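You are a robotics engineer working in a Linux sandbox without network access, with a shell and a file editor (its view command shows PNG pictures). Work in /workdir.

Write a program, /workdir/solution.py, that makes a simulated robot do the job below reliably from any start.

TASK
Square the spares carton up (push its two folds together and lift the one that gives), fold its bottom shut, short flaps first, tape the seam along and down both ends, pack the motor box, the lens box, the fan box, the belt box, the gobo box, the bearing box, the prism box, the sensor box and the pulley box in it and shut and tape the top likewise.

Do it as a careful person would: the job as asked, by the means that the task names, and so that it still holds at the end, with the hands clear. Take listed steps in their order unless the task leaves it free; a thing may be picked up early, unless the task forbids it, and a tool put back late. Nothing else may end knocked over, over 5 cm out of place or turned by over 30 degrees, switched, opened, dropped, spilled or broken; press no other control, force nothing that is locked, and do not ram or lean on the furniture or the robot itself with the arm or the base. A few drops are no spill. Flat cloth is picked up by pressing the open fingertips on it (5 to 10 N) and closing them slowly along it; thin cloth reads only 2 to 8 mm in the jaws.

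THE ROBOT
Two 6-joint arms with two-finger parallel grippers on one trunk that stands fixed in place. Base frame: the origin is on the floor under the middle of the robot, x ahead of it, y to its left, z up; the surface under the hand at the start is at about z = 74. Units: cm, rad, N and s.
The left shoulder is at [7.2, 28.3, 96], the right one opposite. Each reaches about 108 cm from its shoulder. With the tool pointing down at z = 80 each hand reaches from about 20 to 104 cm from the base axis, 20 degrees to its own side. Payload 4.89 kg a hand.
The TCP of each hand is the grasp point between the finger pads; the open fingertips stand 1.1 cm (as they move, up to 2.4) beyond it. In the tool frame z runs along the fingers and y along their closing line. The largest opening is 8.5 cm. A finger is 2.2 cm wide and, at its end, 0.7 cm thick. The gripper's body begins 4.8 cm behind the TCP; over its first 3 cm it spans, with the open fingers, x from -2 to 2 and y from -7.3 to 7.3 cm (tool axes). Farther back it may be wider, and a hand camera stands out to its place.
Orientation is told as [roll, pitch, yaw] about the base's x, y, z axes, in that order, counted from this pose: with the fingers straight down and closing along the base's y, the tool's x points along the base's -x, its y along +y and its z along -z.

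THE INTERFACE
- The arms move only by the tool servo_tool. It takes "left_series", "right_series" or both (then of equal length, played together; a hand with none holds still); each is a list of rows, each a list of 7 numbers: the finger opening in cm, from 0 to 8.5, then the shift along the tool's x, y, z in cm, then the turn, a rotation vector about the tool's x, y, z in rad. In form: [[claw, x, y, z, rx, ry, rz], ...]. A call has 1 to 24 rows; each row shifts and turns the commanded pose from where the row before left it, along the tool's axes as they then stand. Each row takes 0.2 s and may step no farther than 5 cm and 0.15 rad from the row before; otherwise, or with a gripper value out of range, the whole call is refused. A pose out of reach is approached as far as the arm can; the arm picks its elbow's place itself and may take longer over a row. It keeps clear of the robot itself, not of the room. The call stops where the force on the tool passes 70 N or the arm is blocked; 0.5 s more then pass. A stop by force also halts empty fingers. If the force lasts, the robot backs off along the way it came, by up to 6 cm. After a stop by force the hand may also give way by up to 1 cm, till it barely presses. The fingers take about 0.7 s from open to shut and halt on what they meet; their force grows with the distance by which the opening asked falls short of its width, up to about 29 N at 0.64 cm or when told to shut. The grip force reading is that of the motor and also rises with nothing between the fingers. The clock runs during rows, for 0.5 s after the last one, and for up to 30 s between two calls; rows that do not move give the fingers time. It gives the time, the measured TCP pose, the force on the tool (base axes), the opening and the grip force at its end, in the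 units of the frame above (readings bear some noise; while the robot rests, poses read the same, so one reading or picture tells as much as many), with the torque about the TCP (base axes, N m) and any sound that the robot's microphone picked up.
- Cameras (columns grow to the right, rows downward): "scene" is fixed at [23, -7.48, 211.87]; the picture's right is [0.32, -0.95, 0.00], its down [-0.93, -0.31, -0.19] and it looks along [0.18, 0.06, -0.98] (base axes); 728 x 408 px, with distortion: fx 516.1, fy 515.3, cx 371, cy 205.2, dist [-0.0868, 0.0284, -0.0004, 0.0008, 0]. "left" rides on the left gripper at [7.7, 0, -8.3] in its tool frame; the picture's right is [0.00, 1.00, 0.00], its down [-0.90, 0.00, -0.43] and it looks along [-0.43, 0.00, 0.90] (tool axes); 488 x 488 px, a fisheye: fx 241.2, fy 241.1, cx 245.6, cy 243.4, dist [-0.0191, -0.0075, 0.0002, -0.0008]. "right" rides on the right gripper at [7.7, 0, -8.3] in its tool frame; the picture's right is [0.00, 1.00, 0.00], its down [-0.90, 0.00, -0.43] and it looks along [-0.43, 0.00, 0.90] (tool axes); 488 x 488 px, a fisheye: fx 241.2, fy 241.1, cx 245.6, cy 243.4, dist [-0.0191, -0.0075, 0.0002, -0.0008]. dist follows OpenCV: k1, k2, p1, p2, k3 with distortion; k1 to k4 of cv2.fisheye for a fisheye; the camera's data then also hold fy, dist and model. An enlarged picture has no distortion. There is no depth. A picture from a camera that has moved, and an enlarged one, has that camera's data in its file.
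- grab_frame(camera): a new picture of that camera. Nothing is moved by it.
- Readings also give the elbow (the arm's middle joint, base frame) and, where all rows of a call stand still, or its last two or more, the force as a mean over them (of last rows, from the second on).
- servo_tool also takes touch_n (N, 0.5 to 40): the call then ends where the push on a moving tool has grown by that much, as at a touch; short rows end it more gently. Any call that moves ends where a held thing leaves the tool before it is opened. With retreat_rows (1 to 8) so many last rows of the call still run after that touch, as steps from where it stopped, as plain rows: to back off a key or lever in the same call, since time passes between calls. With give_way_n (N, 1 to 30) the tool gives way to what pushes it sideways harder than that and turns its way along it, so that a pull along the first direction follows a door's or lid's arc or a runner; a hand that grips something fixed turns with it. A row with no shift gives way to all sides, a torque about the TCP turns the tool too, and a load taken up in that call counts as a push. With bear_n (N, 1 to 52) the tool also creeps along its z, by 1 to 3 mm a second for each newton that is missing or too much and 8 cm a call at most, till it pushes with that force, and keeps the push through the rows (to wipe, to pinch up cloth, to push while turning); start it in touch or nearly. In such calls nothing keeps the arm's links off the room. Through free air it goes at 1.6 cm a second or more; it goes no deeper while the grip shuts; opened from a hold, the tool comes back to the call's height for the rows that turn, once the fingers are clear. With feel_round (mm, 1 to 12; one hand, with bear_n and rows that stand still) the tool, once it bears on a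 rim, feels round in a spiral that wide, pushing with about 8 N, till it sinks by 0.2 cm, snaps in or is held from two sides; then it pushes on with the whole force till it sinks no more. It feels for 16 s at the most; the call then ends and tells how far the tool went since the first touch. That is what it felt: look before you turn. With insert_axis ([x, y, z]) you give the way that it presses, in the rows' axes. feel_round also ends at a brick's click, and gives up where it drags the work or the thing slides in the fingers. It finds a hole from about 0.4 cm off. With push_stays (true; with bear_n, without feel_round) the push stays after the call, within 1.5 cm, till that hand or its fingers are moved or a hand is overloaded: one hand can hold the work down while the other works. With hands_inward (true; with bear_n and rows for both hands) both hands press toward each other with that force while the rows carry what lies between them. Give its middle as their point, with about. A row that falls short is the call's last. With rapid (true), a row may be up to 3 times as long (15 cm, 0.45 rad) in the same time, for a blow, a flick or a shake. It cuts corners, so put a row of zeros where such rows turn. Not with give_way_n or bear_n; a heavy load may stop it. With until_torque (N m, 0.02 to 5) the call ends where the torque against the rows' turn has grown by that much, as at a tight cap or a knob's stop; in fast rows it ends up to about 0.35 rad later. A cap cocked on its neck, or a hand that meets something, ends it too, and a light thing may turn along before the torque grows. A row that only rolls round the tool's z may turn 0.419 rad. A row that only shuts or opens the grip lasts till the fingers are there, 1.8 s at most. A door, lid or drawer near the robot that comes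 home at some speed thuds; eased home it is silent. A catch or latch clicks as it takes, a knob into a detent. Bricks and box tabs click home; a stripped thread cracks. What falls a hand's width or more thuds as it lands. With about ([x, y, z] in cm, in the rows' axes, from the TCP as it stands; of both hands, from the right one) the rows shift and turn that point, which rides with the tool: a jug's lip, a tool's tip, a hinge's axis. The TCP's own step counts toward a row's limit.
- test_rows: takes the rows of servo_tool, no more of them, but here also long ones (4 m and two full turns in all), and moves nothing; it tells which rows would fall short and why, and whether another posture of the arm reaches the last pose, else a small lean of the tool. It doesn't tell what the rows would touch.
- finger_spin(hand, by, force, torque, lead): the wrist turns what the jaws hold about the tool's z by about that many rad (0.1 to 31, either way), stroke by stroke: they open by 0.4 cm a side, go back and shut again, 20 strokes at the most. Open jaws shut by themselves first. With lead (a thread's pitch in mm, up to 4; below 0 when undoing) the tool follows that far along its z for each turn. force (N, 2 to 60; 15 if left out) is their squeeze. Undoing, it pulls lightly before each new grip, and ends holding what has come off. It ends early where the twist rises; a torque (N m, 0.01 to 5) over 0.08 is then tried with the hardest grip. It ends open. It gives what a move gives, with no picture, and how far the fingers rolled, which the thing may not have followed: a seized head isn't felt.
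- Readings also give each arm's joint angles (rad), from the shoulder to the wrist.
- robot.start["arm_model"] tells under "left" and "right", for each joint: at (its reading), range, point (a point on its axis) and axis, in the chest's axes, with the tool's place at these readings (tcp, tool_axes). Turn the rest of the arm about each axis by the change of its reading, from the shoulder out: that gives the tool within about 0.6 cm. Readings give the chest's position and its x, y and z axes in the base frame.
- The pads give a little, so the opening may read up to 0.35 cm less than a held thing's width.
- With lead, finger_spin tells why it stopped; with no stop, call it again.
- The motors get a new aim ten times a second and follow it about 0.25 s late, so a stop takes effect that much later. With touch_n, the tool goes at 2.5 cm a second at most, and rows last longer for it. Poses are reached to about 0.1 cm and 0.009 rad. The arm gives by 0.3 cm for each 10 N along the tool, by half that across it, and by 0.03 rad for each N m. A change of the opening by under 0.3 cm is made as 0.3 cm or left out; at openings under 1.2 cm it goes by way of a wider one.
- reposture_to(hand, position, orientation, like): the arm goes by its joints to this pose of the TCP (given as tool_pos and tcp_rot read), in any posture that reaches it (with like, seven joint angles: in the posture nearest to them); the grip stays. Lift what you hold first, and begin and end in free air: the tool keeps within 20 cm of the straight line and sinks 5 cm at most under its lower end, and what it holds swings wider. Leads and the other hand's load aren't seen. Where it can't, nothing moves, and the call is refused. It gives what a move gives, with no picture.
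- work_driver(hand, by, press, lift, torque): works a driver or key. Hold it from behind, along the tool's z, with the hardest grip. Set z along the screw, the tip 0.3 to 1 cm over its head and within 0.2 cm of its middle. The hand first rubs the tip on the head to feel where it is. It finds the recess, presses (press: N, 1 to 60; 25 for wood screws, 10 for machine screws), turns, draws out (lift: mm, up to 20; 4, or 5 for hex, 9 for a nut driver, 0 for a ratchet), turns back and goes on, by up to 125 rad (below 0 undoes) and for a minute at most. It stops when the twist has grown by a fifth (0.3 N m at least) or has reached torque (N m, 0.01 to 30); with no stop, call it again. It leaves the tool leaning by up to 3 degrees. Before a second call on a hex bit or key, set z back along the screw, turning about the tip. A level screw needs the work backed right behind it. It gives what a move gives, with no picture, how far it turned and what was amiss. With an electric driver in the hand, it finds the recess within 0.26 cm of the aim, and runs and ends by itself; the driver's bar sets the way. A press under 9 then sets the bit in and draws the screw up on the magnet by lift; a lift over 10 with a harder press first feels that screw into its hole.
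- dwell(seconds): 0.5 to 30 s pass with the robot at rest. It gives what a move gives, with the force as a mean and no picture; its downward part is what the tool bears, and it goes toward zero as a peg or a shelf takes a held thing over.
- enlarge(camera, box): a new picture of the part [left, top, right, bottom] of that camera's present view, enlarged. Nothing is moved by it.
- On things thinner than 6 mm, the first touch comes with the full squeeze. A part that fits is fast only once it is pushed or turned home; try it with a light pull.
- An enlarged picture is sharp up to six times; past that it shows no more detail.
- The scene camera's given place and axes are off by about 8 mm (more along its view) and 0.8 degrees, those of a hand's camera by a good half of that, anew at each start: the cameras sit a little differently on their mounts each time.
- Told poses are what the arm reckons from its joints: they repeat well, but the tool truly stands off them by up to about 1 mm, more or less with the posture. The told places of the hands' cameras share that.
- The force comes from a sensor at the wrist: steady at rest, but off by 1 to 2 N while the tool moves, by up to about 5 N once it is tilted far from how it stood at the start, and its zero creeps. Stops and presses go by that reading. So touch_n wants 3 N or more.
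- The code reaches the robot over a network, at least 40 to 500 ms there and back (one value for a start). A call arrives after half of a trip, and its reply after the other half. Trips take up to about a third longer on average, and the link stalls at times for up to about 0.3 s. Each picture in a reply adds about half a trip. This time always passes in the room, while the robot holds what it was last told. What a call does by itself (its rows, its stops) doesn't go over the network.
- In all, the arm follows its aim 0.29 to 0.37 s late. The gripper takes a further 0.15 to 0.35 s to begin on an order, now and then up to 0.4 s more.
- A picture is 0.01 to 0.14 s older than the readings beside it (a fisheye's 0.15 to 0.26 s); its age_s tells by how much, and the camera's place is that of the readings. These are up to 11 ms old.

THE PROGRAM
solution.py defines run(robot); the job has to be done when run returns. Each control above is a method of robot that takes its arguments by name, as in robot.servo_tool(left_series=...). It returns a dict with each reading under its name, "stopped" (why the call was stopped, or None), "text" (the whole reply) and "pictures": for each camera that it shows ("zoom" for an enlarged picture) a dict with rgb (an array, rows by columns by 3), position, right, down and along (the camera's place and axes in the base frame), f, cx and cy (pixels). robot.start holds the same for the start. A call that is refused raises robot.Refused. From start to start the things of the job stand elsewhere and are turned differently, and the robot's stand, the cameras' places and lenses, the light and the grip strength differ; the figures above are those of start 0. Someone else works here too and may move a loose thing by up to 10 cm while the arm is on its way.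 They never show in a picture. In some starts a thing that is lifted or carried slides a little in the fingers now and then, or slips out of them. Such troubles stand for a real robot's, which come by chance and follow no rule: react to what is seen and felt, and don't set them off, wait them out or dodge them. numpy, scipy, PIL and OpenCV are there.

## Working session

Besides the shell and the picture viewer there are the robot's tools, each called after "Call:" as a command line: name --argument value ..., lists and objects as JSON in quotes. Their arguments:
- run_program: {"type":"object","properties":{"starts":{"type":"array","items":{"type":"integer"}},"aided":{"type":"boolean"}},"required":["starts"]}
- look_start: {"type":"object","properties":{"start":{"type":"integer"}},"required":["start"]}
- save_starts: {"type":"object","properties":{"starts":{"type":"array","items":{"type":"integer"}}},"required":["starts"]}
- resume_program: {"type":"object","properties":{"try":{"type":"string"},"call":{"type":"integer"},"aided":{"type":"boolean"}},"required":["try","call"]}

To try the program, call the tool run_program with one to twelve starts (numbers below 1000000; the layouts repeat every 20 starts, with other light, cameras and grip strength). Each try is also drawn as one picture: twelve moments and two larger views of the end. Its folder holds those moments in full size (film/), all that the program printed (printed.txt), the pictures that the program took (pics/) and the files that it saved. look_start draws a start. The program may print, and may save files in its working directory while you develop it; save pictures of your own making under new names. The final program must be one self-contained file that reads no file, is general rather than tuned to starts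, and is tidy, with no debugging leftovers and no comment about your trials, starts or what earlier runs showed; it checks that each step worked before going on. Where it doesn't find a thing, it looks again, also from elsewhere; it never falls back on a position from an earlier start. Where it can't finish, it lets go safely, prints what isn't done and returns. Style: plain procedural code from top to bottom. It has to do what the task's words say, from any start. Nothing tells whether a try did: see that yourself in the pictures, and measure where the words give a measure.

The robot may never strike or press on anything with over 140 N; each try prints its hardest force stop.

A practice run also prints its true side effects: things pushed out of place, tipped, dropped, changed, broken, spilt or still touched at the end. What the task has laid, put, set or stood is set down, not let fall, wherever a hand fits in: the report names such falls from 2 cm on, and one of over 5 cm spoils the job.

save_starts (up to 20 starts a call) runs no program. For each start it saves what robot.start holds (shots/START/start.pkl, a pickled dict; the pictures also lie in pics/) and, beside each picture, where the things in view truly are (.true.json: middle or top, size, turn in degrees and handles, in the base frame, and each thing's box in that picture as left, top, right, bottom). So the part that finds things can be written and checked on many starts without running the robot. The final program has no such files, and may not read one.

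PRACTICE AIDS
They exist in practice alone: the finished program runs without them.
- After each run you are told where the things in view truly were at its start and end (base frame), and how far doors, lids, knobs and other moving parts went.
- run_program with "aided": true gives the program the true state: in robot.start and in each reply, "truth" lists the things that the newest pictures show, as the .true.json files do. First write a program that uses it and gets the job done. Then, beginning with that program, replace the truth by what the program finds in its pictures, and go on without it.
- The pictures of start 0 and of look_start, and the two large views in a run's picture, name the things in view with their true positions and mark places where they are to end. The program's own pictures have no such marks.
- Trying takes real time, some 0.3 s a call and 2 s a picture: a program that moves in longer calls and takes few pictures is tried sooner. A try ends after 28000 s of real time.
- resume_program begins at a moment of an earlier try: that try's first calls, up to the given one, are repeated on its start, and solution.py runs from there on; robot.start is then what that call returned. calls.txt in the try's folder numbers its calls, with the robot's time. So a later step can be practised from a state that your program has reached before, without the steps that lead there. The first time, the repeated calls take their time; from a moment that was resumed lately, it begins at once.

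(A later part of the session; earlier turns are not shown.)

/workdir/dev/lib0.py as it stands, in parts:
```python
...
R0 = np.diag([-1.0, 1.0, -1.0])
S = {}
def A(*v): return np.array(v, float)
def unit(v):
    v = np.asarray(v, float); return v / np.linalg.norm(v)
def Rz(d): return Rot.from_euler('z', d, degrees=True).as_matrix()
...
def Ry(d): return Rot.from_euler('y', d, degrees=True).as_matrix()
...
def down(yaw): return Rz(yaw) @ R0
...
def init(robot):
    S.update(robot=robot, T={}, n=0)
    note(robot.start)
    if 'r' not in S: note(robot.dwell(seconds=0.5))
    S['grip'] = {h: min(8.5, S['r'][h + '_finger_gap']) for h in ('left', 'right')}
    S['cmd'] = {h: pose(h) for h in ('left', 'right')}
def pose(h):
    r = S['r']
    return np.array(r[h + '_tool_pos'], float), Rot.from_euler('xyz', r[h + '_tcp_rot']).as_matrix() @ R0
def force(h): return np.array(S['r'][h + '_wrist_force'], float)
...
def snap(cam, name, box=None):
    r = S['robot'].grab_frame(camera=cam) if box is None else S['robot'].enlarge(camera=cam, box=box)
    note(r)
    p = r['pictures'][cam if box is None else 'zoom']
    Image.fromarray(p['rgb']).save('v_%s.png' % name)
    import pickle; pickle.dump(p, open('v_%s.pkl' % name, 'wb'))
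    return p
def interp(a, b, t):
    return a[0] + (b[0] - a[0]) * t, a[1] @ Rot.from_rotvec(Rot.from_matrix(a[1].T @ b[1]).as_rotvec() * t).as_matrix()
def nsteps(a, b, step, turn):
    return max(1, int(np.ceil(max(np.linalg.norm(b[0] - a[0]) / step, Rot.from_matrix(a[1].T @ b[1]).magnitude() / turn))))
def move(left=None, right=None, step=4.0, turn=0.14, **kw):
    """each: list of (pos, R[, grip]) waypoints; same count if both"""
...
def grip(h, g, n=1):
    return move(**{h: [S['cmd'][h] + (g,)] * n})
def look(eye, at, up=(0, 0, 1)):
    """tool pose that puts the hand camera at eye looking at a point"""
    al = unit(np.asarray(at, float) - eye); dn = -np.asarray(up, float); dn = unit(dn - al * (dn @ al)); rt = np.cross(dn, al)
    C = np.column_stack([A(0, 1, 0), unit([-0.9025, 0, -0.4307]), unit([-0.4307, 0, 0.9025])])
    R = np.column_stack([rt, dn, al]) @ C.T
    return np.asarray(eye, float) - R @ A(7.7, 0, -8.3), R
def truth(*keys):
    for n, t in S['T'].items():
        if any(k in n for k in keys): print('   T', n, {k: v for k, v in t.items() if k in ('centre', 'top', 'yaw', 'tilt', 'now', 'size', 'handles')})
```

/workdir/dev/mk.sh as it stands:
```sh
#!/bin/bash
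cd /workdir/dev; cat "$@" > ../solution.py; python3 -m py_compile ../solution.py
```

Call:
run_program --starts '[19]' --aided true

```text
start 19: the program ran to its end; ended at 18 s after 15 calls; force stops 0; side effects: none; picture: runs/003_start19/film.png
truly, at the start (base frame, cm): spares carton middle [46.0, -19.5, 74.2], turned -90.0 degrees; motor box middle [63.8, -8.2, 75.8], turned 93.0 degrees; spares carton inside top [41.8, -19.5, 81.8], turned -90.0 degrees; lens box middle [52.9, 4.3, 75.6], turned -136.0 degrees; fan box middle [52.9, 23.9, 75.2], turned -29.0 degrees; belt box middle [44.8, 22.1, 75.1], turned -86.0 degrees; gobo box middle [66.6, 22.2, 75.0], turned -56.0 degrees; bearing box middle [64.6, 14.4, 75.4], turned -59.0 degrees; prism box middle [71.6, 11.0, 75.5], turned 34.0 degrees; sensor box middle [54.4, -4.4, 75.0], turned 147.0 degrees; pulley box middle [38.0, 5.6, 75.3], turned 80.0 degrees; spares carton back top flap middle [54.6, -34.5, 75.1], turned to 0.0 degrees (shut 90.0, open 0.0); red tape gun middle [49.9, -56.8, 76.9], turned 5.0 degrees; spares carton back wall middle [46.0, -34.5, 75.1], turned to 178.0 degrees (shut 90.0, open 0.0); spares carton back bottom flap middle [37.4, -34.5, 75.1], turned to 0.0 degrees (shut 90.0, open 0.0); spares carton front top flap middle [54.6, -19.5, 74.2], turned to 0.0 degrees (shut 90.0, open 0.0)
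truly, at the end (base frame, cm): spares carton middle [46.0, -19.5, 74.2], turned -90.0 degrees; motor box middle [63.8, -8.2, 75.8], turned 93.0 degrees; spares carton inside top [41.8, -19.5, 81.8], turned -90.0 degrees; lens box middle [52.9, 4.3, 75.6], turned -136.0 degrees; fan box middle [52.9, 23.9, 75.2], turned -29.0 degrees; belt box middle [44.8, 22.1, 75.1], turned -86.0 degrees; gobo box middle [66.6, 22.2, 75.0], turned -56.0 degrees; bearing box middle [64.6, 14.4, 75.4], turned -59.0 degrees; prism box middle [71.6, 11.0, 75.5], turned 34.0 degrees; sensor box middle [54.4, -4.4, 75.0], turned 147.0 degrees; pulley box middle [38.0, 5.6, 75.3], turned 80.0 degrees; red tape gun middle [49.9, -56.8, 76.9], turned 5.0 degrees; spares carton back top flap middle [54.6, -34.5, 75.1], turned to 0.0 degrees (shut 90.0, open 0.0); spares carton right wall middle [46.0, -38.0, 74.4], turned to 2.0 degrees (shut 90.0, open 0.0); spares carton back wall middle [46.0, -34.5, 75.1], turned to 178.0 degrees (shut 90.0, open 0.0); spares carton right bottom flap middle [37.8, -38.0, 74.4], turned to -0.0 degrees (shut 90.0, open 0.0)
truly, parts that move: spares carton back top flap turns from 90 (shut) to 0 (open) degrees: 0 at the start, 0 to 0 on the way, 0 at the end; spares carton back wall turns from 90 (shut) to 0 (open) degrees: 178 at the start, 178 to 178 on the way, 178 at the end; spares carton back bottom flap turns from 90 (shut) to 0 (open) degrees: 0 at the start, 0 to 0 on the way, 0 at the end; spares carton front top flap turns from 90 (shut) to 0 (open) degrees: 0 at the start, 0 to 0 on the way, 0 at the end; spares carton right top flap turns from 90 (shut) to 0 (open) degrees: -0 at the start, -0 to -0 on the way, -0 at the end; spares carton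 right wall turns from 90 (shut) to 0 (open) degrees: 2 at the start, 2 to 2 on the way, 2 at the end; spares carton right bottom flap turns from 90 (shut) to 0 (open) degrees: -0 at the start, -0 to -0 on the way, -0 at the end
'left_joint angles', 'left_elbow', 'right_tool_pos', 'right_tcp_rot', 'right_wrist_force', 'right_ft_torque', 'right_finger_gap', 'right_grasp_force', 'right_joint angles', 'right_elbow', "right joints allow a turn about the tool's z of", 'chest position', 'chest axes', 'truth', 'pictures']) [] 0.5208218097686768
a t=2.0 stop=None
     l [69.35 24.46 99.92] [0. 0. 0.] F [ 0.2  0.1 -0.6] T [-0.02  0.04  0.  ] gap 8.53 0.1
     r [ 57.83 -56.08  88.93] [ 0. -0.  5.] F [-0.2  0.  -0.2] T [ 0.01 -0.01  0.02] gap 8.53 0.0
      | right joints allow a turn about the tool's z of: [3.665, -2.443]
[ 57.87 -56.1   88.9 ]
1.3060026168823242
b t=3.8 stop=None
     l [69.34 24.51 99.92] [0. 0. 0.] F [-0.4 -0.3 -0.6] T [ 0.05 -0.06  0.  ] gap 8.53 0.1
     r [ 67.86 -55.19  85.92] [0. 0. 5.] F [-0.1 -0.1 -0.4] T [ 0.02 -0.02  0.  ] gap 8.53 0.1
      | right joints allow a turn about the tool's z of: [3.491, -2.443]
[ 67.83 -55.23  85.9 ]
3.0976998805999756
c t=6.3 stop=None
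     l [69.33 24.46 99.92] [0. 0. 0.] F [-0.5  0.3 -0.4] T [-0.04 -0.05 -0.01] gap 8.53 0.0
     r [ 51.81 -56.6   88.9 ] [ 0. -0.  5.] F [-0.6 -1.  -0.7] T [ 0.14 -0.07 -0.01] gap 8.53 0.1
      | right joints allow a turn about the tool's z of: [3.665, -2.269]
[ 51.89 -56.63  88.9 ]
d t=9.3 stop=None
     l [69.34 24.49 99.92] [0. 0. 0.] F [-0.3  0.1 -0.1] T [-0.03 -0.04  0.  ] gap 8.53 0.0
     r [ 61.14 -47.75  88.93] [ -0.  -0. -65.] F [-0.8 -0.9 -0.3] T [ 0.13 -0.12  0.  ] gap 8.53 0.0
      | right joints allow a turn about the tool's z of: [2.269, -3.84]
[ 61.16 -47.78  88.9 ]
d t=10.5 stop=None
     l [69.34 24.49 99.92] [0. 0. 0.] F [-0.4  0.6 -0.1] T [-0.09 -0.06 -0.01] gap 8.53 0.0
     r [ 61.15 -47.78  82.92] [  0.  -0. -65.] F [ 0.1 -0.1  0.3] T [0.01 0.02 0.02] gap 8.53 0.1
      | right joints allow a turn about the tool's z of: [2.269, -3.84]
[ 61.16 -47.78  82.9 ]
e t=15.6 stop=None
     l [69.35 24.48 99.92] [0. 0. 0.] F [-0.2  0.4  0.2] T [-0.06 -0.03  0.  ] gap 8.53 0.1
     r [ 61.9  -55.75  90.9 ] [-0.  0. 75.] F [ 0.2  0.8 -1. ] T [-0.1   0.05 -0.02] gap 8.53 0.1
      | right joints allow a turn about the tool's z of: [4.712, -1.222]
[ 61.85 -55.75  90.9 ]
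e t=17.1 stop=None
     l [69.36 24.45 99.92] [0. 0. 0.] F [-0.2  0.1 -0.4] T [-0.02 -0.04 -0.01] gap 8.53 0.0
     r [ 62.55 -63.73  82.78] [-0.  0. 75.] F [-0.2  0.7  0. ] T [-0.08 -0.01  0.02] gap 8.53 0.1
      | right joints allow a turn about the tool's z of: [4.887, -1.047]
[ 62.55 -63.72  82.9 ]
9.761831998825073
```

```bash
cd /workdir/dev; cat > mont.py <<'E'
import sys,glob
from PIL import Image, ImageDraw
# usage: mont.py rundir cols scale names...
d=sorted(glob.glob('/workdir/runs/'+sys.argv[1]+'*'))[-1]; cols=int(sys.argv[2]); sc=float(sys.argv[3])
fs=[]
for n in sys.argv[4:]:
    fs+=sorted(glob.glob(f'{d}/v_{n}.png')) or sorted(glob.glob(f'{d}/{n}.png'))
ims=[Image.open(f).convert('RGB') for f in fs]
ims=[i.resize((int(i.width*sc),int(i.height*sc)),Image.LANCZOS) for i in ims]
w=max(i.width for i in ims); h=max(i.height for i in ims)
W=Image.new('RGB',(w*cols,h*((len(ims)+cols-1)//cols)))
for k,(i,f) in enumerate(zip(ims,fs)):
    W.paste(i,((k%cols)*w,(k//cols)*h)); ImageDraw.Draw(W).text(((k%cols)*w+3,(k//cols)*h+3),f.split('/')[-1][:-4],fill=(255,255,0))
W.save('/tmp/m.png'); print(W.size,len(ims))
E
python3 mont.py 003 3 1 a b c bz dz ez
```

```text
(1464, 976) 6
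```

View /tmp/m.png

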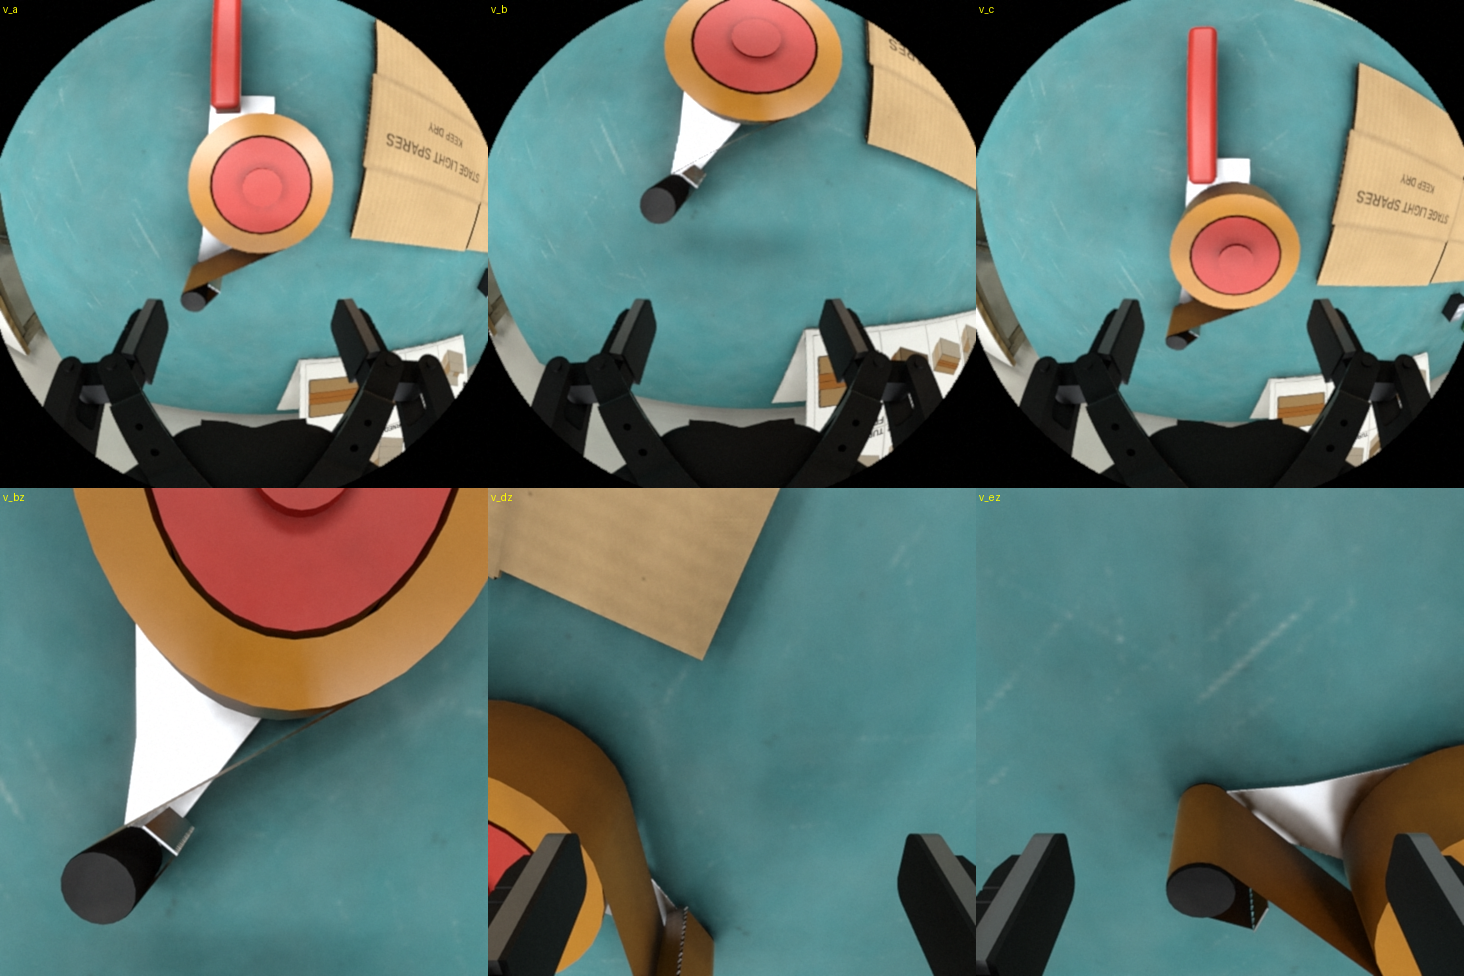

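```bash
cd /workdir/dev; cat > cam.py <<'E'
import numpy as np, cv2, pickle, glob
def project(p, X):
    X = np.asarray(X, float); d = X - p['position']
    x, y, z = d @ p['right'], d @ p['down'], d @ p['along']
    fy = p.get('fy', p['f']); m = p.get('model')
    if m == 'fisheye':
        r = np.hypot(x, y) + 1e-9; t = np.arctan2(r, z); k = p['dist']; t2 = t * t
        s = t * (1 + t2 * (k[0] + t2 * (k[1] + t2 * (k[2] + t2 * k[3])))) / r
        u, v = x * s, y * s
    else:
        z = np.maximum(z, 1e-3); u, v = x / z, y / z
        if m == 'radial':
            k = p['dist']; r2 = np.minimum(u * u + v * v, 1.5); s = 1 + r2 * (k[0] + r2 * (k[1] + r2 * k[4]))
            u, v = u * s + 2 * k[2] * u * v + k[3] * (r2 + 2 * u * u), v * s + k[2] * (r2 + 2 * v * v) + 2 * k[3] * u * v
    return np.stack([p['cx'] + p['f'] * u, p['cy'] + fy * v], -1)
def ray(p, uv):
    uv = np.asarray(uv, float); fy = p.get('fy', p['f']); m = p.get('model')
    u, v = (uv[..., 0] - p['cx']) / p['f'], (uv[..., 1] - p['cy']) / fy
    if m == 'fisheye':
        r = np.hypot(u, v) + 1e-9; t = r.copy(); k = p['dist']
        for _ in range(8):
            t2 = t * t; t = r / (1 + t2 * (k[0] + t2 * (k[1] + t2 * (k[2] + t2 * k[3]))))
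        x, y, z = u / r * np.sin(t), v / r * np.sin(t), np.cos(t)
    else:
        x, y = u, v
        if m == 'radial':
            k = p['dist']
            for _ in range(10):
                r2 = x * x + y * y; s = 1 + r2 * (k[0] + r2 * (k[1] + r2 * k[4]))
                x, y = (u - 2 * k[2] * x * y - k[3] * (r2 + 2 * x * x)) / s, (v - k[2] * (r2 + 2 * y * y) - 2 * k[3] * x * y) / s
        z = np.ones_like(x)
    d = x[..., None] * p['right'] + y[..., None] * p['down'] + z[..., None] * p['along']
    return d / np.linalg.norm(d, axis=-1, keepdims=True)
def onz(p, uv, z):
    d = ray(p, uv); return p['position'] + d * ((z - p['position'][2]) / d[..., 2])[..., None]
def rect(p, o, ex, ey, xr, yr, ppc=20, grid=True):
    xs = np.arange(xr[0], xr[1], 1 / ppc); ys = np.arange(yr[1], yr[0], -1 / ppc)
    X = np.asarray(o, float) + xs[None, :, None] * np.asarray(ex, float) + ys[:, None, None] * np.asarray(ey, float)
    uv = project(p, X).astype(np.float32)
    im = cv2.remap(np.ascontiguousarray(p['rgb']), uv[..., 0], uv[..., 1], cv2.INTER_CUBIC)
    if grid:
        ov = im.copy()
        for x in range(int(np.ceil(xr[0])), int(xr[1]) + 1):
            c = int(round((x - xr[0]) * ppc)); cv2.line(ov, (c, 0), (c, im.shape[0]), (255, 255, 255) if x % 5 else (255, 255, 0), 1)
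        for y in range(int(np.ceil(yr[0])), int(yr[1]) + 1):
            c = int(round((yr[1] - y) * ppc)); cv2.line(ov, (0, c), (im.shape[1], c), (255, 255, 255) if y % 5 else (255, 255, 0), 1)
        im = cv2.addWeighted(im, 0.75, ov, 0.25, 0)
        for x in range(int(np.ceil(xr[0])), int(xr[1]) + 1):
            if x % 5 == 0: cv2.putText(im, str(x), (int((x - xr[0]) * ppc), 12), 0, 0.45, (255, 255, 0), 1)
        for y in range(int(np.ceil(yr[0])), int(yr[1]) + 1):
            if y % 5 == 0: cv2.putText(im, str(y), (0, int((yr[1] - y) * ppc)), 0, 0.45, (255, 255, 0), 1)
    return im
def load(run, name):
    d = sorted(glob.glob('/workdir/runs/' + run + '*'))[-1]
    return pickle.load(open(f'{d}/v_{name}.pkl', 'rb'))
def save(im, f='/tmp/m.png'): cv2.imwrite(f, im[..., ::-1])
E
ls ../runs/003*; python3 - <<'E'
from cam import *
a=np.radians(5); ex=[np.cos(a),np.sin(a),0]; ey=[-np.sin(a),np.cos(a),0]
i1=rect(load('003','a'),[49.9,-56.8,79.6],ex,ey,(-17,18),(-8,8),24)
i2=rect(load('003','c'),[49.9,-56.8,78.4],ex,ey,(-17,18),(-8,8),24)
i3=rect(load('003','bz'),[49.9,-56.8,79.6],ex,ey,(8,17),(-7,1),48)
i4=rect(load('003','bz'),[49.9,-56.8,74.3],ex,ey,(8,17),(-7,1),48)
save(np.hstack([np.vstack([i1,i2]),np.vstack([i3,i4])]))
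E
```

```text
calls.txt
film
film.png
pics
printed.txt
solution.py
v_a.pkl
v_a.png
v_b.pkl
v_b.png
v_bz.pkl
v_bz.png
v_c.pkl
v_c.png
v_d.pkl
v_d.png
v_dz.pkl
v_dz.png
v_e.pkl
v_e.png
v_ez.pkl
v_ez.png
```

View /tmp/m.png

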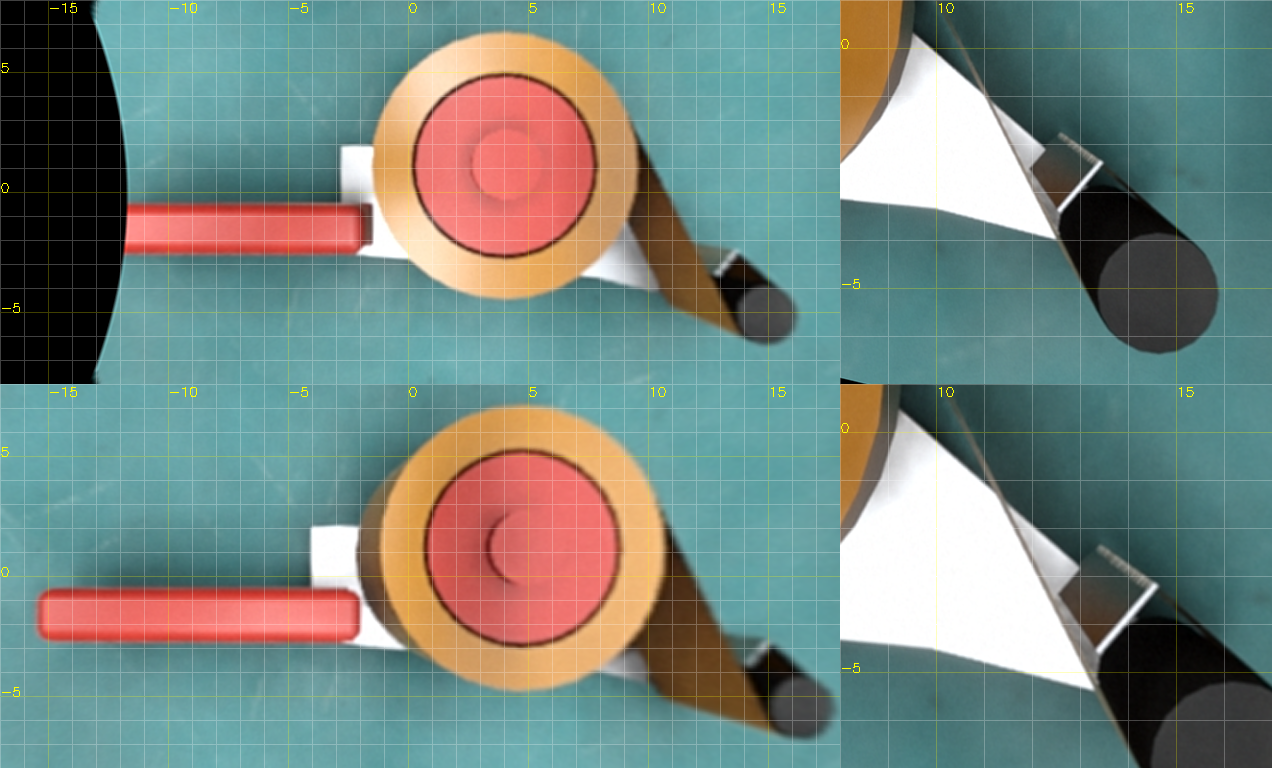

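```bash
cd /workdir/dev; cat > kin.py <<'E'
def arm_setup(model, chest):
    K = {}
    for h in ('left', 'right'):
        m = model[h]; idx = [0, 1, 3, 4, 5, 6]
        K[h] = dict(at=np.array(m['at'])[idx], rng=np.array(m['range'])[idx], pt=np.array(m['point'])[idx] + chest,
                    ax=np.array([unit(m['axis'][i]) for i in idx]), tcp=np.array(m['tcp']) + chest,
                    R=Rot.from_matrix(np.array(m['tool_axes']).T).as_matrix())
    return K
def rodr(a, t):
    k = np.array([[0, -a[2], a[1]], [a[2], 0, -a[0]], [-a[1], a[0], 0]])
    return np.eye(3) + np.sin(t) * k + (1 - np.cos(t)) * k @ k
def fk(k, q):
    R = np.eye(3); t = np.zeros(3); pts = []; axs = []
    for i in range(6):
        pts.append(R @ k['pt'][i] + t); axs.append(R @ k['ax'][i])
        Ri = rodr(k['ax'][i], q[i] - k['at'][i])
        t = t + R @ (k['pt'][i] - Ri @ k['pt'][i]); R = R @ Ri
    return R @ k['tcp'] + t, R @ k['R'], np.array(pts), np.array(axs)
def ik(k, p, R, q, it=40):
    q = np.array(q, float)
    for _ in range(it):
        pp, RR, pts, axs = fk(k, q)
        e = np.r_[(p - pp) / 30, Rot.from_matrix(R @ RR.T).as_rotvec()]
        if np.abs(e).max() < 3e-4: return q, True
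        J = np.vstack([np.cross(axs, pp - pts).T / 30, axs.T])
        dq = np.linalg.solve(J.T @ J + 1e-4 * np.eye(6), J.T @ e)
        q = q + dq * min(1, 0.4 / np.abs(dq).max())
    return q, False
def joints(h): return np.array(S['r'][h + '_joint angles'])[[0, 1, 3, 4, 5, 6]]
E
cat > off.py <<'E'
exec(open('/workdir/dev/lib0.py').read()); exec(open('/workdir/dev/kin.py').read())
import pickle
st=pickle.load(open('/workdir/shots/19/start.pkl','rb'))
K=arm_setup(st['arm_model'],np.array(st['chest position']))
def track(h,ways,q=None,verbose=True):
    k=K[h]; q=k['at'] if q is None else q
    cur=fk(k,q)[:2]
    for w in ways:
        n=nsteps(cur,w,2,0.07); worst=0; okall=True; low=999
        for i in range(n):
            p,R=interp(cur,w,(i+1)/n); q2,ok=ik(k,p,R,q); worst=max(worst,np.abs(q2-q).max()); q=q2
            okall&=ok and (q>=k['rng'][:,0]).all() and (q<=k['rng'][:,1]).all()
            low=min(low,fk(k,q)[2][3:,2].min())
        cur=w[:2]; pts=fk(k,q)[2]
        if verbose: print(h[0],w[0].round(0),'q',q,'ok' if okall else 'BAD','jump %.2f'%worst,'w1',pts[3].round(0),'w2',pts[4].round(0),'w3',pts[5].round(0),'low %.0f'%low)
    return q
E
python3 - <<'E'
exec(open('/workdir/dev/off.py').read())
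# gun: tool frame in gun frame
def gunpose(roller,ang,yaw=0):
    # handle ang deg above surface, pulled toward -x (yaw 0)
    Rg=Rz(yaw)@Ry(ang)@np.column_stack([A(1,0,0),A(0,0,1),A(0,-1,0)])
    return roller+Rg@(A(-6,-1.6,0)-A(14.15,-5.05,0)),Rg@R0
print(gunpose(A(55,-30,75.2),60))
q=track('right',[(A(44,-59,77),down(5)),(A(44,-50,100),down(5)),gunpose(A(60,-30,85),30),gunpose(A(56,-30,76.5),60),gunpose(A(38,-30,76.5),60),gunpose(A(38,-30,76.5),120)])
for y in (-10,-20,-30):
  for yaw in (0,20,40):
    print(y,yaw); c=A(48,y,0);Rr=Rz(yaw)
    track('right',[(A(44,-50,105),down(5)),gunpose(c+Rr@A(13,0,86),150,yaw),gunpose(c+Rr@A(11,0,92),80,yaw),gunpose(c+Rr@A(-11,0,92),80,yaw),gunpose(c+Rr@A(-13,0,86),20,yaw)],q)
E
```

```text
(array([ 47.91, -30.  ,  94.38]), array([[-0.5 ,  0.87,  0.  ],
       [ 0.  ,  0.  ,  1.  ],
       [ 0.87,  0.5 ,  0.  ]]))
r [ 44. -59.  77.] q [-0.75  0.3   2.4   2.7   1.57 -0.84] ok jump 0.06 w1 [ 28. -62. 101.] w2 [ 37. -52. 101.] w3 [ 44. -59.  91.] low 91
r [ 44. -50. 100.] q [-0.56 -0.25  2.16  1.91  1.57 -0.65] ok jump 0.06 w1 [ 29. -55. 124.] w2 [ 36. -45. 124.] w3 [ 44. -50. 114.] low 93
r [ 44. -30.  98.] q [-0.65  0.27  2.13  0.83  0.65 -1.05] ok jump 0.06 w1 [ 37. -64. 108.] w2 [ 44. -54. 108.] w3 [ 44. -44.  98.] low 98
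r [ 49. -30.  96.] q [-0.58  0.4   2.02  0.85  0.58 -0.52] ok jump 0.07 w1 [ 42. -65. 106.] w2 [ 49. -54. 106.] w3 [ 49. -44.  96.] low 96
r [ 31. -30.  96.] q [-0.96  0.06  2.5   0.99  0.96 -0.52] ok jump 0.06 w1 [ 21. -61. 106.] w2 [ 31. -54. 106.] w3 [ 31. -44.  96.] low 96
r [ 51. -30.  92.] q [-0.56  0.51  1.97  0.91  0.56  0.52] ok jump 0.07 w1 [ 44. -65. 102.] w2 [ 51. -54. 102.] w3 [ 51. -44.  92.] low 92
-10 0
r [ 44. -50. 105.] q [-0.56 -0.29  2.05  1.76  1.57 -0.65] ok jump 0.06 w1 [ 29. -55. 129.] w2 [ 36. -45. 129.] w3 [ 44. -50. 119.] low 93
r [ 80. -10.  93.] q [-0.08  1.05  0.89  0.37  0.08  1.05] ok jump 0.09 w1 [ 79. -47. 103.] w2 [ 80. -34. 103.] w3 [ 80. -24.  93.] low 93
r [ 59. -10. 112.] q [-0.11  0.36  1.56  0.35  0.11 -0.17] ok jump 0.07 w1 [ 58. -47. 122.] w2 [ 59. -34. 122.] w3 [ 59. -24. 112.] low 94
r [ 37. -10. 112.] q [-0.19 -0.17  2.14  0.41  0.19 -0.17] ok jump 0.06 w1 [ 35. -47. 122.] w2 [ 37. -34. 122.] w3 [ 37. -24. 112.] low 112
r [ 17. -10.  96.] q [-0.76 -0.87  2.9   0.46  0.76 -1.22] BAD jump 0.21 w1 [  8. -43. 106.] w2 [ 17. -34. 106.] w3 [ 17. -24.  96.] low 96
-10 20
r [ 44. -50. 105.] q [-0.56 -0.29  2.05  1.76  1.57 -0.65] ok jump 0.06 w1 [ 29. -55. 129.] w2 [ 36. -45. 129.] w3 [ 44. -50. 119.] low 93
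r [78.  1. 93.] q [ 0.08  1.43  0.11 -0.03  0.26  1.05] BAD jump 0.15 w1 [ 87. -34. 103.] w2 [ 86. -22. 103.] w3 [ 82. -12.  93.] low 93
r [ 58.  -6. 112.] q [-0.01  0.56  1.26  0.25  0.36 -0.17] ok jump 0.17 w1 [ 66. -42. 122.] w2 [ 67. -29. 122.] w3 [ 63. -20. 112.] low 94
r [ 38. -14. 112.] q [-0.2   0.05  1.94  0.42  0.55 -0.17] ok jump 0.07 w1 [ 43. -49. 122.] w2 [ 46. -37. 122.] w3 [ 42. -27. 112.] low 112
r [ 19. -21.  96.] q [-0.74 -0.14  2.67  0.95  1.08 -1.22] ok jump 0.07 w1 [ 19. -53. 106.] w2 [ 27. -43. 106.] w3 [ 24. -34.  96.] low 96
-10 40
r [ 44. -50. 105.] q [-0.56 -0.29  2.05  1.76  1.57 -0.65] ok jump 0.06 w1 [ 29. -55. 129.] w2 [ 36. -45. 129.] w3 [ 44. -50. 119.] low 93
r [73. 11. 93.] q [ 0.24  1.48  0.03 -0.06  0.45  1.05] BAD jump 0.32 w1 [ 85. -22. 103.] w2 [ 82.  -9. 103.] w3 [76. -2. 93.] low 93
r [ 56.  -3. 112.] q [ 0.11  1.65 -0.95 -0.87  0.59 -0.17] BAD jump 0.59 w1 [ 73. -34. 122.] w2 [ 72. -22. 122.] w3 [ 65. -14. 112.] low 94
r [ 39. -17. 112.] q [-0.15  1.86 -1.68 -1.39  0.84 -0.17] BAD jump 0.09 w1 [ 53. -48. 122.] w2 [ 55. -36. 122.] w3 [ 49. -28. 112.] low 112
r [ 24. -30.  96.] q [-0.58  2.32 -2.3  -1.55  1.28 -1.22] BAD jump 0.07 w1 [ 33. -59. 106.] w2 [ 40. -48. 106.] w3 [ 34. -41.  96.] low 96
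-20 0
r [ 44. -50. 105.] q [-0.56 -0.29  2.05  1.76  1.57 -0.65] ok jump 0.06 w1 [ 29. -55. 129.] w2 [ 36. -45. 129.] w3 [ 44. -50. 119.] low 93
r [ 80. -20.  93.] q [-0.21  1.04  0.91  0.38  0.21  1.05] ok jump 0.09 w1 [ 78. -57. 103.] w2 [ 80. -44. 103.] w3 [ 80. -34.  93.] low 93
r [ 59. -20. 112.] q [-0.3   0.35  1.58  0.35  0.3  -0.17] ok jump 0.07 w1 [ 55. -56. 122.] w2 [ 59. -44. 122.] w3 [ 59. -34. 112.] low 94
r [ 37. -20. 112.] q [-0.52 -0.19  2.16  0.4   0.52 -0.17] ok jump 0.06 w1 [ 31. -55. 122.] w2 [ 37. -44. 122.] w3 [ 37. -34. 112.] low 112
r [ 17. -20.  96.] q [-1.59 -0.77  2.96  0.62  1.6  -1.22] BAD jump 0.76 w1 [  7. -44. 104.] w2 [ 19. -45. 104.] w3 [ 19. -35.  94.] low 94
-20 20
r [ 44. -50. 105.] q [-0.56 -0.29  2.05  1.76  1.57 -0.65] ok jump 0.06 w1 [ 29. -55. 129.] w2 [ 36. -45. 129.] w3 [ 44. -50. 119.] low 93
r [78. -9. 93.] q [-0.04  1.31  0.36  0.1   0.39  1.05] ok jump 0.10 w1 [ 86. -44. 103.] w2 [ 87. -32. 103.] w3 [ 83. -22.  93.] low 93
r [ 58. -16. 112.] q [-0.17  0.52  1.31  0.27  0.52 -0.17] ok jump 0.12 w1 [ 64. -52. 122.] w2 [ 67. -39. 122.] w3 [ 63. -30. 112.] low 94
r [ 38. -24. 112.] q [-0.45  0.05  1.94  0.42  0.8  -0.17] ok jump 0.06 w1 [ 40. -58. 122.] w2 [ 46. -47. 122.] w3 [ 42. -37. 112.] low 112
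r [ 19. -31.  96.] q [-1.07 -0.05  2.59  0.97  1.42 -1.22] ok jump 0.07 w1 [ 16. -59. 106.] w2 [ 27. -53. 106.] w3 [ 24. -44.  96.] low 96
-20 40
r [ 44. -50. 105.] q [-0.56 -0.29  2.05  1.76  1.57 -0.65] ok jump 0.06 w1 [ 29. -55. 129.] w2 [ 36. -45. 129.] w3 [ 44. -50. 119.] low 93
r [73.  1. 93.] q [ 0.13  1.47  0.03 -0.07  0.57  1.05] BAD jump 0.26 w1 [ 87. -31. 103.] w2 [ 85. -18. 103.] w3 [ 79. -11.  93.] low 93
r [ 56. -13. 112.] q [-0.04  1.69 -1.06 -0.94  0.74 -0.17] BAD jump 0.18 w1 [ 71. -44. 122.] w2 [ 72. -32. 122.] w3 [ 65. -24. 112.] low 94
r [ 39. -27. 112.] q [-0.35  1.86 -1.69 -1.4   1.05 -0.17] BAD jump 0.08 w1 [ 51. -58. 122.] w2 [ 55. -46. 122.] w3 [ 49. -38. 112.] low 112
r [ 24. -40.  96.] q [-0.81  2.32 -2.21 -1.47  1.51 -1.22] BAD jump 0.07 w1 [ 31. -67. 106.] w2 [ 40. -58. 106.] w3 [ 34. -51.  96.] low 96
-30 0
r [ 44. -50. 105.] q [-0.56 -0.29  2.05  1.76  1.57 -0.65] ok jump 0.06 w1 [ 29. -55. 129.] w2 [ 36. -45. 129.] w3 [ 44. -50. 119.] low 93
r [ 80. -30.  93.] q [-0.34  1.06  0.86  0.35  0.34  1.05] ok jump 0.08 w1 [ 76. -66. 103.] w2 [ 80. -54. 103.] w3 [ 80. -44.  93.] low 93
r [ 59. -30. 112.] q [-0.48  0.38  1.53  0.34  0.48 -0.17] ok jump 0.07 w1 [ 53. -66. 122.] w2 [ 59. -54. 122.] w3 [ 59. -44. 112.] low 94
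r [ 37. -30. 112.] q [-0.79 -0.13  2.11  0.41  0.79 -0.17] ok jump 0.06 w1 [ 28. -63. 122.] w2 [ 37. -54. 122.] w3 [ 37. -44. 112.] low 112
r [ 17. -30.  96.] q [-1.77 -0.4   2.8   0.83  1.77 -1.22] ok jump 0.12 w1 [  5. -52. 106.] w2 [ 17. -54. 106.] w3 [ 17. -44.  96.] low 96
-30 20
r [ 44. -50. 105.] q [-0.56 -0.29  2.05  1.76  1.57 -0.65] ok jump 0.06 w1 [ 29. -55. 129.] w2 [ 36. -45. 129.] w3 [ 44. -50. 119.] low 93
r [ 78. -19.  93.] q [-0.16  1.27  0.44  0.14  0.51  1.05] ok jump 0.09 w1 [ 84. -54. 103.] w2 [ 87. -42. 103.] w3 [ 83. -32.  93.] low 93
r [ 58. -26. 112.] q [-0.34  0.53  1.3   0.26  0.69 -0.17] ok jump 0.10 w1 [ 62. -61. 122.] w2 [ 67. -49. 122.] w3 [ 63. -40. 112.] low 94
r [ 38. -34. 112.] q [-0.67  0.1   1.88  0.42  1.02 -0.17] ok jump 0.06 w1 [ 38. -66. 122.] w2 [ 46. -57. 122.] w3 [ 42. -47. 112.] low 112
r [ 19. -41.  96.] q [-1.24  0.11  2.42  0.96  1.59 -1.22] ok jump 0.07 w1 [ 15. -67. 106.] w2 [ 27. -63. 106.] w3 [ 24. -54.  96.] low 96
-30 40
r [ 44. -50. 105.] q [-0.56 -0.29  2.05  1.76  1.57 -0.65] ok jump 0.06 w1 [ 29. -55. 129.] w2 [ 36. -45. 129.] w3 [ 44. -50. 119.] low 93
r [73. -9. 93.] q [ 0.01  1.51 -0.05 -0.11  0.69  1.05] BAD jump 0.18 w1 [ 87. -41. 103.] w2 [ 87. -28. 103.] w3 [ 81. -20.  93.] low 93
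r [ 56. -23. 112.] q [-0.2   0.66  1.1   0.18  0.9  -0.17] BAD jump 0.30 w1 [ 69. -54. 122.] w2 [ 72. -42. 122.] w3 [ 65. -34. 112.] low 94
r [ 39. -37. 112.] q [-0.54  0.3   1.64  0.37  1.24 -0.17] ok jump 0.06 w1 [ 49. -67. 122.] w2 [ 55. -56. 122.] w3 [ 49. -48. 112.] low 112
r [ 24. -50.  96.] q [-0.98  0.36  2.06  0.86  1.67 -1.22] ok jump 0.07 w1 [ 29. -75. 106.] w2 [ 40. -68. 106.] w3 [ 34. -61.  96.] low 96
```

```bash
cd /workdir/dev; python3 - <<'E'
s=open('lib0.py').read()
s=s.replace("Image.fromarray(p['rgb']).save('v_%s.png' % name)","Image.fromarray(p['rgb'][::-1, ::-1] if p['down'][2] > 0.2 else p['rgb']).save('v_%s.png' % name)")
s+='''
def zoom(cam, name, at, half):
    """enlarge round a point; half in px"""
    if cam == 'scene':
        p = S.setdefault('scene', None) or snap('scene', 'scene0'); S['scene'] = p
    else:
        P, R = pose(cam)
        p = dict(position=P + R @ A(7.7, 0, -8.3), right=R[:, 1], down=R @ A(-.9025, 0, -.4307), along=R @ A(-.4307, 0, .9025), f=241., cx=244., cy=244., model='fisheye', dist=[-.02, -.007, 0, 0])
    u, v = project(p, at)
    W, H = (728, 408) if cam == 'scene' else (488, 488)
    hw = half * W / H
    u = np.clip(u, hw, W - hw); v = np.clip(v, half, H - half)
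    return snap(cam, name, [int(u - hw), int(v - half), int(u + hw), int(v + half)])
def st(tag, h):
    r = S['r']
    print('%s t=%.1f' % (tag, r['time']), h[0], np.array(r[h + '_tool_pos']), 'F', force(h), 'T', np.array(r[h + '_ft_torque']), 'gap', r[h + '_finger_gap'], r[h + '_grasp_force'], r['stopped'] or '', [l for l in r['text'].split('\\n') if not (l.startswith('left') or l.startswith('right') or l.startswith('chest') or l.startswith('time'))] or '')
'''
c=open('cam.py').read()
s+=c[c.index('def project'):c.index('def rect')]
open('lib0.py','w').write(s)
E
cat > e2.py <<'E'
GRIP=A(-5.5,-1.6,0); ROLLER=A(14.15,-5.05,0)
def gunpose(roller,ang,yaw=0):
    Rg=Rz(yaw)@Ry(ang)@np.column_stack([A(1,0,0),A(0,0,1),A(0,-1,0)])
    return roller+Rg@(GRIP-ROLLER),Rg@R0
def run(robot):
    init(robot)
    G=S['T']['red tape gun']; c=np.array(G['centre']); Rg=Rz(G['yaw'])
    g=c+Rg@GRIP
    move(right=[(g+A(0,0,8),down(G['yaw']),6),(g+A(0,0,-0.4),down(G['yaw']))]); st('down','right')
    grip('right',0); st('grip','right')
    move(right=(g+A(0,0,3),down(G['yaw'])),step=1); st('lift','right'); truth('gun')
    move(right=(g+A(0,0,22),down(G['yaw'])),step=3); st('lift','right'); truth('gun')
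    snap('right','a'); truth('gun')
    move(left=look(A(50,5,92),A(46,-22,78),up=(0,0,-1))); st('look','left')
    move(right=[gunpose(A(58,-22,88),30),gunpose(A(55,-22,80),60)],step=2,turn=0.08); st('over','right')
    snap('left','b'); snap('right','c'); snap('scene','d'); truth('gun')
    zoom('left','e',A(55,-22,80),60)
    move(right=gunpose(A(55,-22,74),60),step=0.3,touch_n=5); st('touch','right')
    zoom('left','f',A(55,-22,77),60); truth('gun')
    p,R=S['cmd']['right']
    move(right=(p+A(0,0,-0.15),R)); st('press','right')
    for i in range(8):
        p,R=S['cmd']['right']
        move(right=(p+A(-2,0,0),R),step=0.5); st('pull','right')
        if i%2: zoom('left','g%d'%i,A(47,-22,77),110); truth('gun')
E
./mk.sh lib0.py e2.py
```

```text
(no output)
```

Call:
run_program --starts '[19]' --aided true

```text
start 19: the program ran to its end; ended at 41 s after 27 calls; force stops 0; side effects: sp gun is still touched; picture: runs/004_start19/film.png
truly, at the start (base frame, cm): spares carton middle [46.0, -19.5, 74.2], turned -90.0 degrees; motor box middle [63.8, -8.2, 75.8], turned 93.0 degrees; spares carton inside top [41.8, -19.5, 81.8], turned -90.0 degrees; lens box middle [52.9, 4.3, 75.6], turned -136.0 degrees; fan box middle [52.9, 23.9, 75.2], turned -29.0 degrees; belt box middle [44.8, 22.1, 75.1], turned -86.0 degrees; gobo box middle [66.6, 22.2, 75.0], turned -56.0 degrees; bearing box middle [64.6, 14.4, 75.4], turned -59.0 degrees; prism box middle [71.6, 11.0, 75.5], turned 34.0 degrees; sensor box middle [54.4, -4.4, 75.0], turned 147.0 degrees; pulley box middle [38.0, 5.6, 75.3], turned 80.0 degrees; spares carton back top flap middle [54.6, -34.5, 75.1], turned to 0.0 degrees (shut 90.0, open 0.0); red tape gun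 middle [49.9, -56.8, 76.9], turned 5.0 degrees; spares carton back wall middle [46.0, -34.5, 75.1], turned to 178.0 degrees (shut 90.0, open 0.0); spares carton back bottom flap middle [37.4, -34.5, 75.1], turned to 0.0 degrees (shut 90.0, open 0.0); spares carton front top flap middle [54.6, -19.5, 74.2], turned to 0.0 degrees (shut 90.0, open 0.0)
truly, at the end (base frame, cm): spares carton middle [46.0, -19.5, 74.2], turned -90.0 degrees; motor box middle [63.8, -8.2, 75.8], turned 93.0 degrees; spares carton inside top [41.8, -19.5, 81.8], turned -90.0 degrees; lens box middle [52.9, 4.3, 75.6], turned -136.0 degrees; gobo box middle [66.6, 22.2, 75.0], turned -56.0 degrees; prism box middle [71.6, 11.0, 75.5], turned 34.0 degrees; sensor box middle [54.4, -4.4, 75.0], turned 147.0 degrees; pulley box middle [38.0, 5.6, 75.3], turned 80.0 degrees; red tape gun middle [36.6, -19.3, 89.6], turned 52.0 degrees; spares carton left wall middle [46.0, -16.0, 74.8], turned to 2.0 degrees (shut 90.0, open 0.0); spares carton left top flap middle [54.2, -16.0, 74.8], turned to 0.3 degrees (shut 90.0, open 0.0); spares carton front bottom flap middle [37.4, -19.5, 74.2], turned to 0.0 degrees (shut 90.0, open 0.0); spares carton left bottom flap middle [37.8, -16.0, 74.8], turned to 0.3 degrees (shut 90.0, open 0.0); spares carton front top flap middle [54.6, -19.5, 74.2], turned to 0.0 degrees (shut 90.0, open 0.0); spares carton back bottom flap middle [37.4, -34.5, 75.1], turned to 0.0 degrees (shut 90.0, open 0.0); spares carton back wall middle [46.0, -34.5, 75.1], turned to 178.0 degrees (shut 90.0, open 0.0)
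truly, parts that move: spares carton back top flap turns from 90 (shut) to 0 (open) degrees: 0 at the start, 0 to 0 on the way, 0 at the end; spares carton back wall turns from 90 (shut) to 0 (open) degrees: 178 at the start, 178 to 178 on the way, 178 at the end; spares carton back bottom flap turns from 90 (shut) to 0 (open) degrees: 0 at the start, 0 to 0 on the way, 0 at the end; spares carton front top flap turns from 90 (shut) to 0 (open) degrees: 0 at the start, 0 to 0 on the way, 0 at the end; spares carton front bottom flap turns from 90 (shut) to 0 (open) degrees: 0 at the start, 0 to 0 on the way, 0 at the end; spares carton right bottom flap turns from 90 (shut) to 0 (open) degrees: -0 at the start, -0 to -0 on the way, -0 at the end; spares carton left wall turns from 90 (shut) to 0 (open) degrees: 2 at the start, 2 to 2 on the way, 2 at the end; spares carton left top flap turns from 90 (shut) to 0 (open) degrees: 0 at the start, 0 to 0.4 on the way, 0.3 at the end
 'size': [30.7, 12.5, 5.8], 'yaw': 5.0, 'tilt': 33, 'handles': [[42.3, -59.1, 101.3]]}
   T red tape gun {'centre': [50.0, -56.6, 96.3], 'size': [30.7, 12.5, 5.8], 'yaw': 5.0, 'tilt': 33, 'handles': [[42.3, -59.1, 101.3]]}
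look t=12.3 l [48.32 -6.12 90.07] F [-0.8 -1.9  0.6] T [ 0.27 -0.1   0.1 ] gap 8.53 0.1  
over t=19.8 r [ 48.17 -21.96  98.74] F [-1.8  0.5 -5.3] T [ 0.04  0.21 -0.27] gap 2.21 22.1  
   T red tape gun {'centre': [52.4, -19.4, 94.7], 'size': [30.7, 12.5, 5.8], 'yaw': 52.0, 'tilt': 118, 'handles': [[47.0, -24.4, 100.7]]}
touch t=25.8 r [ 48.14 -21.97  93.58] F [-1.4  0.4 -1.9] T [ 0.23  0.07 -0.19] gap 2.21 23.1 stopped in row 20 (right hand): the force on the tool changed by as much as was asked; the commanded pose now lies on the row's line, as far along as the tool got ["stopped in row 20 (right hand): the force on the tool changed by as much as was asked; the commanded pose now lies on the row's line, as far along as the tool got"]
   T red tape gun {'centre': [52.4, -19.3, 89.6], 'size': [30.7, 12.5, 5.8], 'yaw': 52.0, 'tilt': 118, 'handles': [[47.0, -24.3, 95.5]]}
press t=27.2 r [ 48.19 -21.92  93.51] F [-1.3  0.8 -1. ] T [ 0.52 -0.01 -0.1 ] gap 2.21 22.6  
pull t=28.8 r [ 46.15 -21.94  93.47] F [-1.7 -0.1  1.3] T [ 0.6  -0.24 -0.33] gap 2.21 22.6  
pull t=30.4 r [ 44.2  -21.96  93.42] F [-1.1  0.2  2. ] T [ 0.79 -0.41 -0.35] gap 2.21 23.1  
   T red tape gun {'centre': [48.6, -19.3, 89.5], 'size': [30.7, 12.5, 5.8], 'yaw': 51.0, 'tilt': 118, 'handles': [[43.0, -24.4, 95.4]]}
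pull t=32.3 r [ 42.15 -21.93  93.48] F [-1.3  0.4  1.1] T [ 0.64 -0.31 -0.36] gap 2.21 23.0  
pull t=33.9 r [ 40.23 -21.95  93.53] F [-1.7  0.5  0.3] T [ 0.68 -0.24 -0.36] gap 2.21 22.6  
   T red tape gun {'centre': [44.5, -19.3, 89.5], 'size': [30.7, 12.5, 5.8], 'yaw': 51.0, 'tilt': 118, 'handles': [[39.0, -24.4, 95.4]]}
pull t=35.8 r [ 38.21 -21.88  93.53] F [-1.   1.2 -1.1] T [ 0.7  -0.21 -0.27] gap 2.21 22.9  
pull t=37.4 r [ 36.29 -21.92  93.53] F [-1.   0.3 -0.3] T [ 0.52 -0.21 -0.29] gap 2.21 23.2  
   T red tape gun {'centre': [40.6, -19.3, 89.6], 'size': [30.7, 12.5, 5.8], 'yaw': 52.0, 'tilt': 118, 'handles': [[35.1, -24.3, 95.5]]}
pull t=39.4 r [ 34.22 -21.95  93.54] F [-1.1  0.1 -0.2] T [ 0.55 -0.17 -0.3 ] gap 2.21 22.6  
pull t=40.9 r [ 32.3  -21.92  93.54] F [-1.1  0.1 -0.9] T [ 0.5  -0.16 -0.28] gap 2.21 22.7  
   T red tape gun {'centre': [36.6, -19.3, 89.6], 'size': [30.7, 12.5, 5.8], 'yaw': 52.0, 'tilt': 118, 'handles': [[31.2, -24.3, 95.5]]}
```

```bash
cd /workdir/dev; head -8 ../runs/004*/printed.txt | cut -c1-200; python3 mont.py 004 3 0.8 a b c f g3 g7
```

```text
down t=2.9 r [ 44.55 -58.81  76.6 ] F [-0.9  0.1  0.1] T [ 0.   -0.12  0.01] gap 6.05 0.0  
grip t=4.7 r [ 44.55 -58.85  76.59] F [-0.5 -0.9  0.9] T [ 0.06  0.16 -0.02] gap 2.21 22.6  
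lift t=6.3 r [ 44.52 -58.83  79.92] F [-0.2 -0.6 -5.1] T [-0.03  0.25 -0.01] gap 2.18 22.8  
   T red tape gun {'centre': [50.0, -56.6, 79.3], 'size': [30.7, 12.5, 5.8], 'yaw': 5.0, 'tilt': 10, 'handles': [[41.0, -59.2, 80.8]]}
lift t=8.5 r [ 44.51 -58.83  98.89] F [-0.4 -0.3 -4.6] T [-0.06  0.25 -0.01] gap 2.21 23.2  
   T red tape gun {'centre': [50.0, -56.6, 96.3], 'size': [30.7, 12.5, 5.8], 'yaw': 5.0, 'tilt': 33, 'handles': [[42.3, -59.1, 101.3]]}
   T red tape gun {'centre': [50.0, -56.6, 96.3], 'size': [30.7, 12.5, 5.8], 'yaw': 5.0, 'tilt': 33, 'handles': [[42.3, -59.1, 101.3]]}
look t=12.3 l [48.32 -6.12 90.07] F [-0.8 -1.9  0.6] T [ 0.27 -0.1   0.1 ] gap 8.53 0.1  
(1170, 780) 6
```

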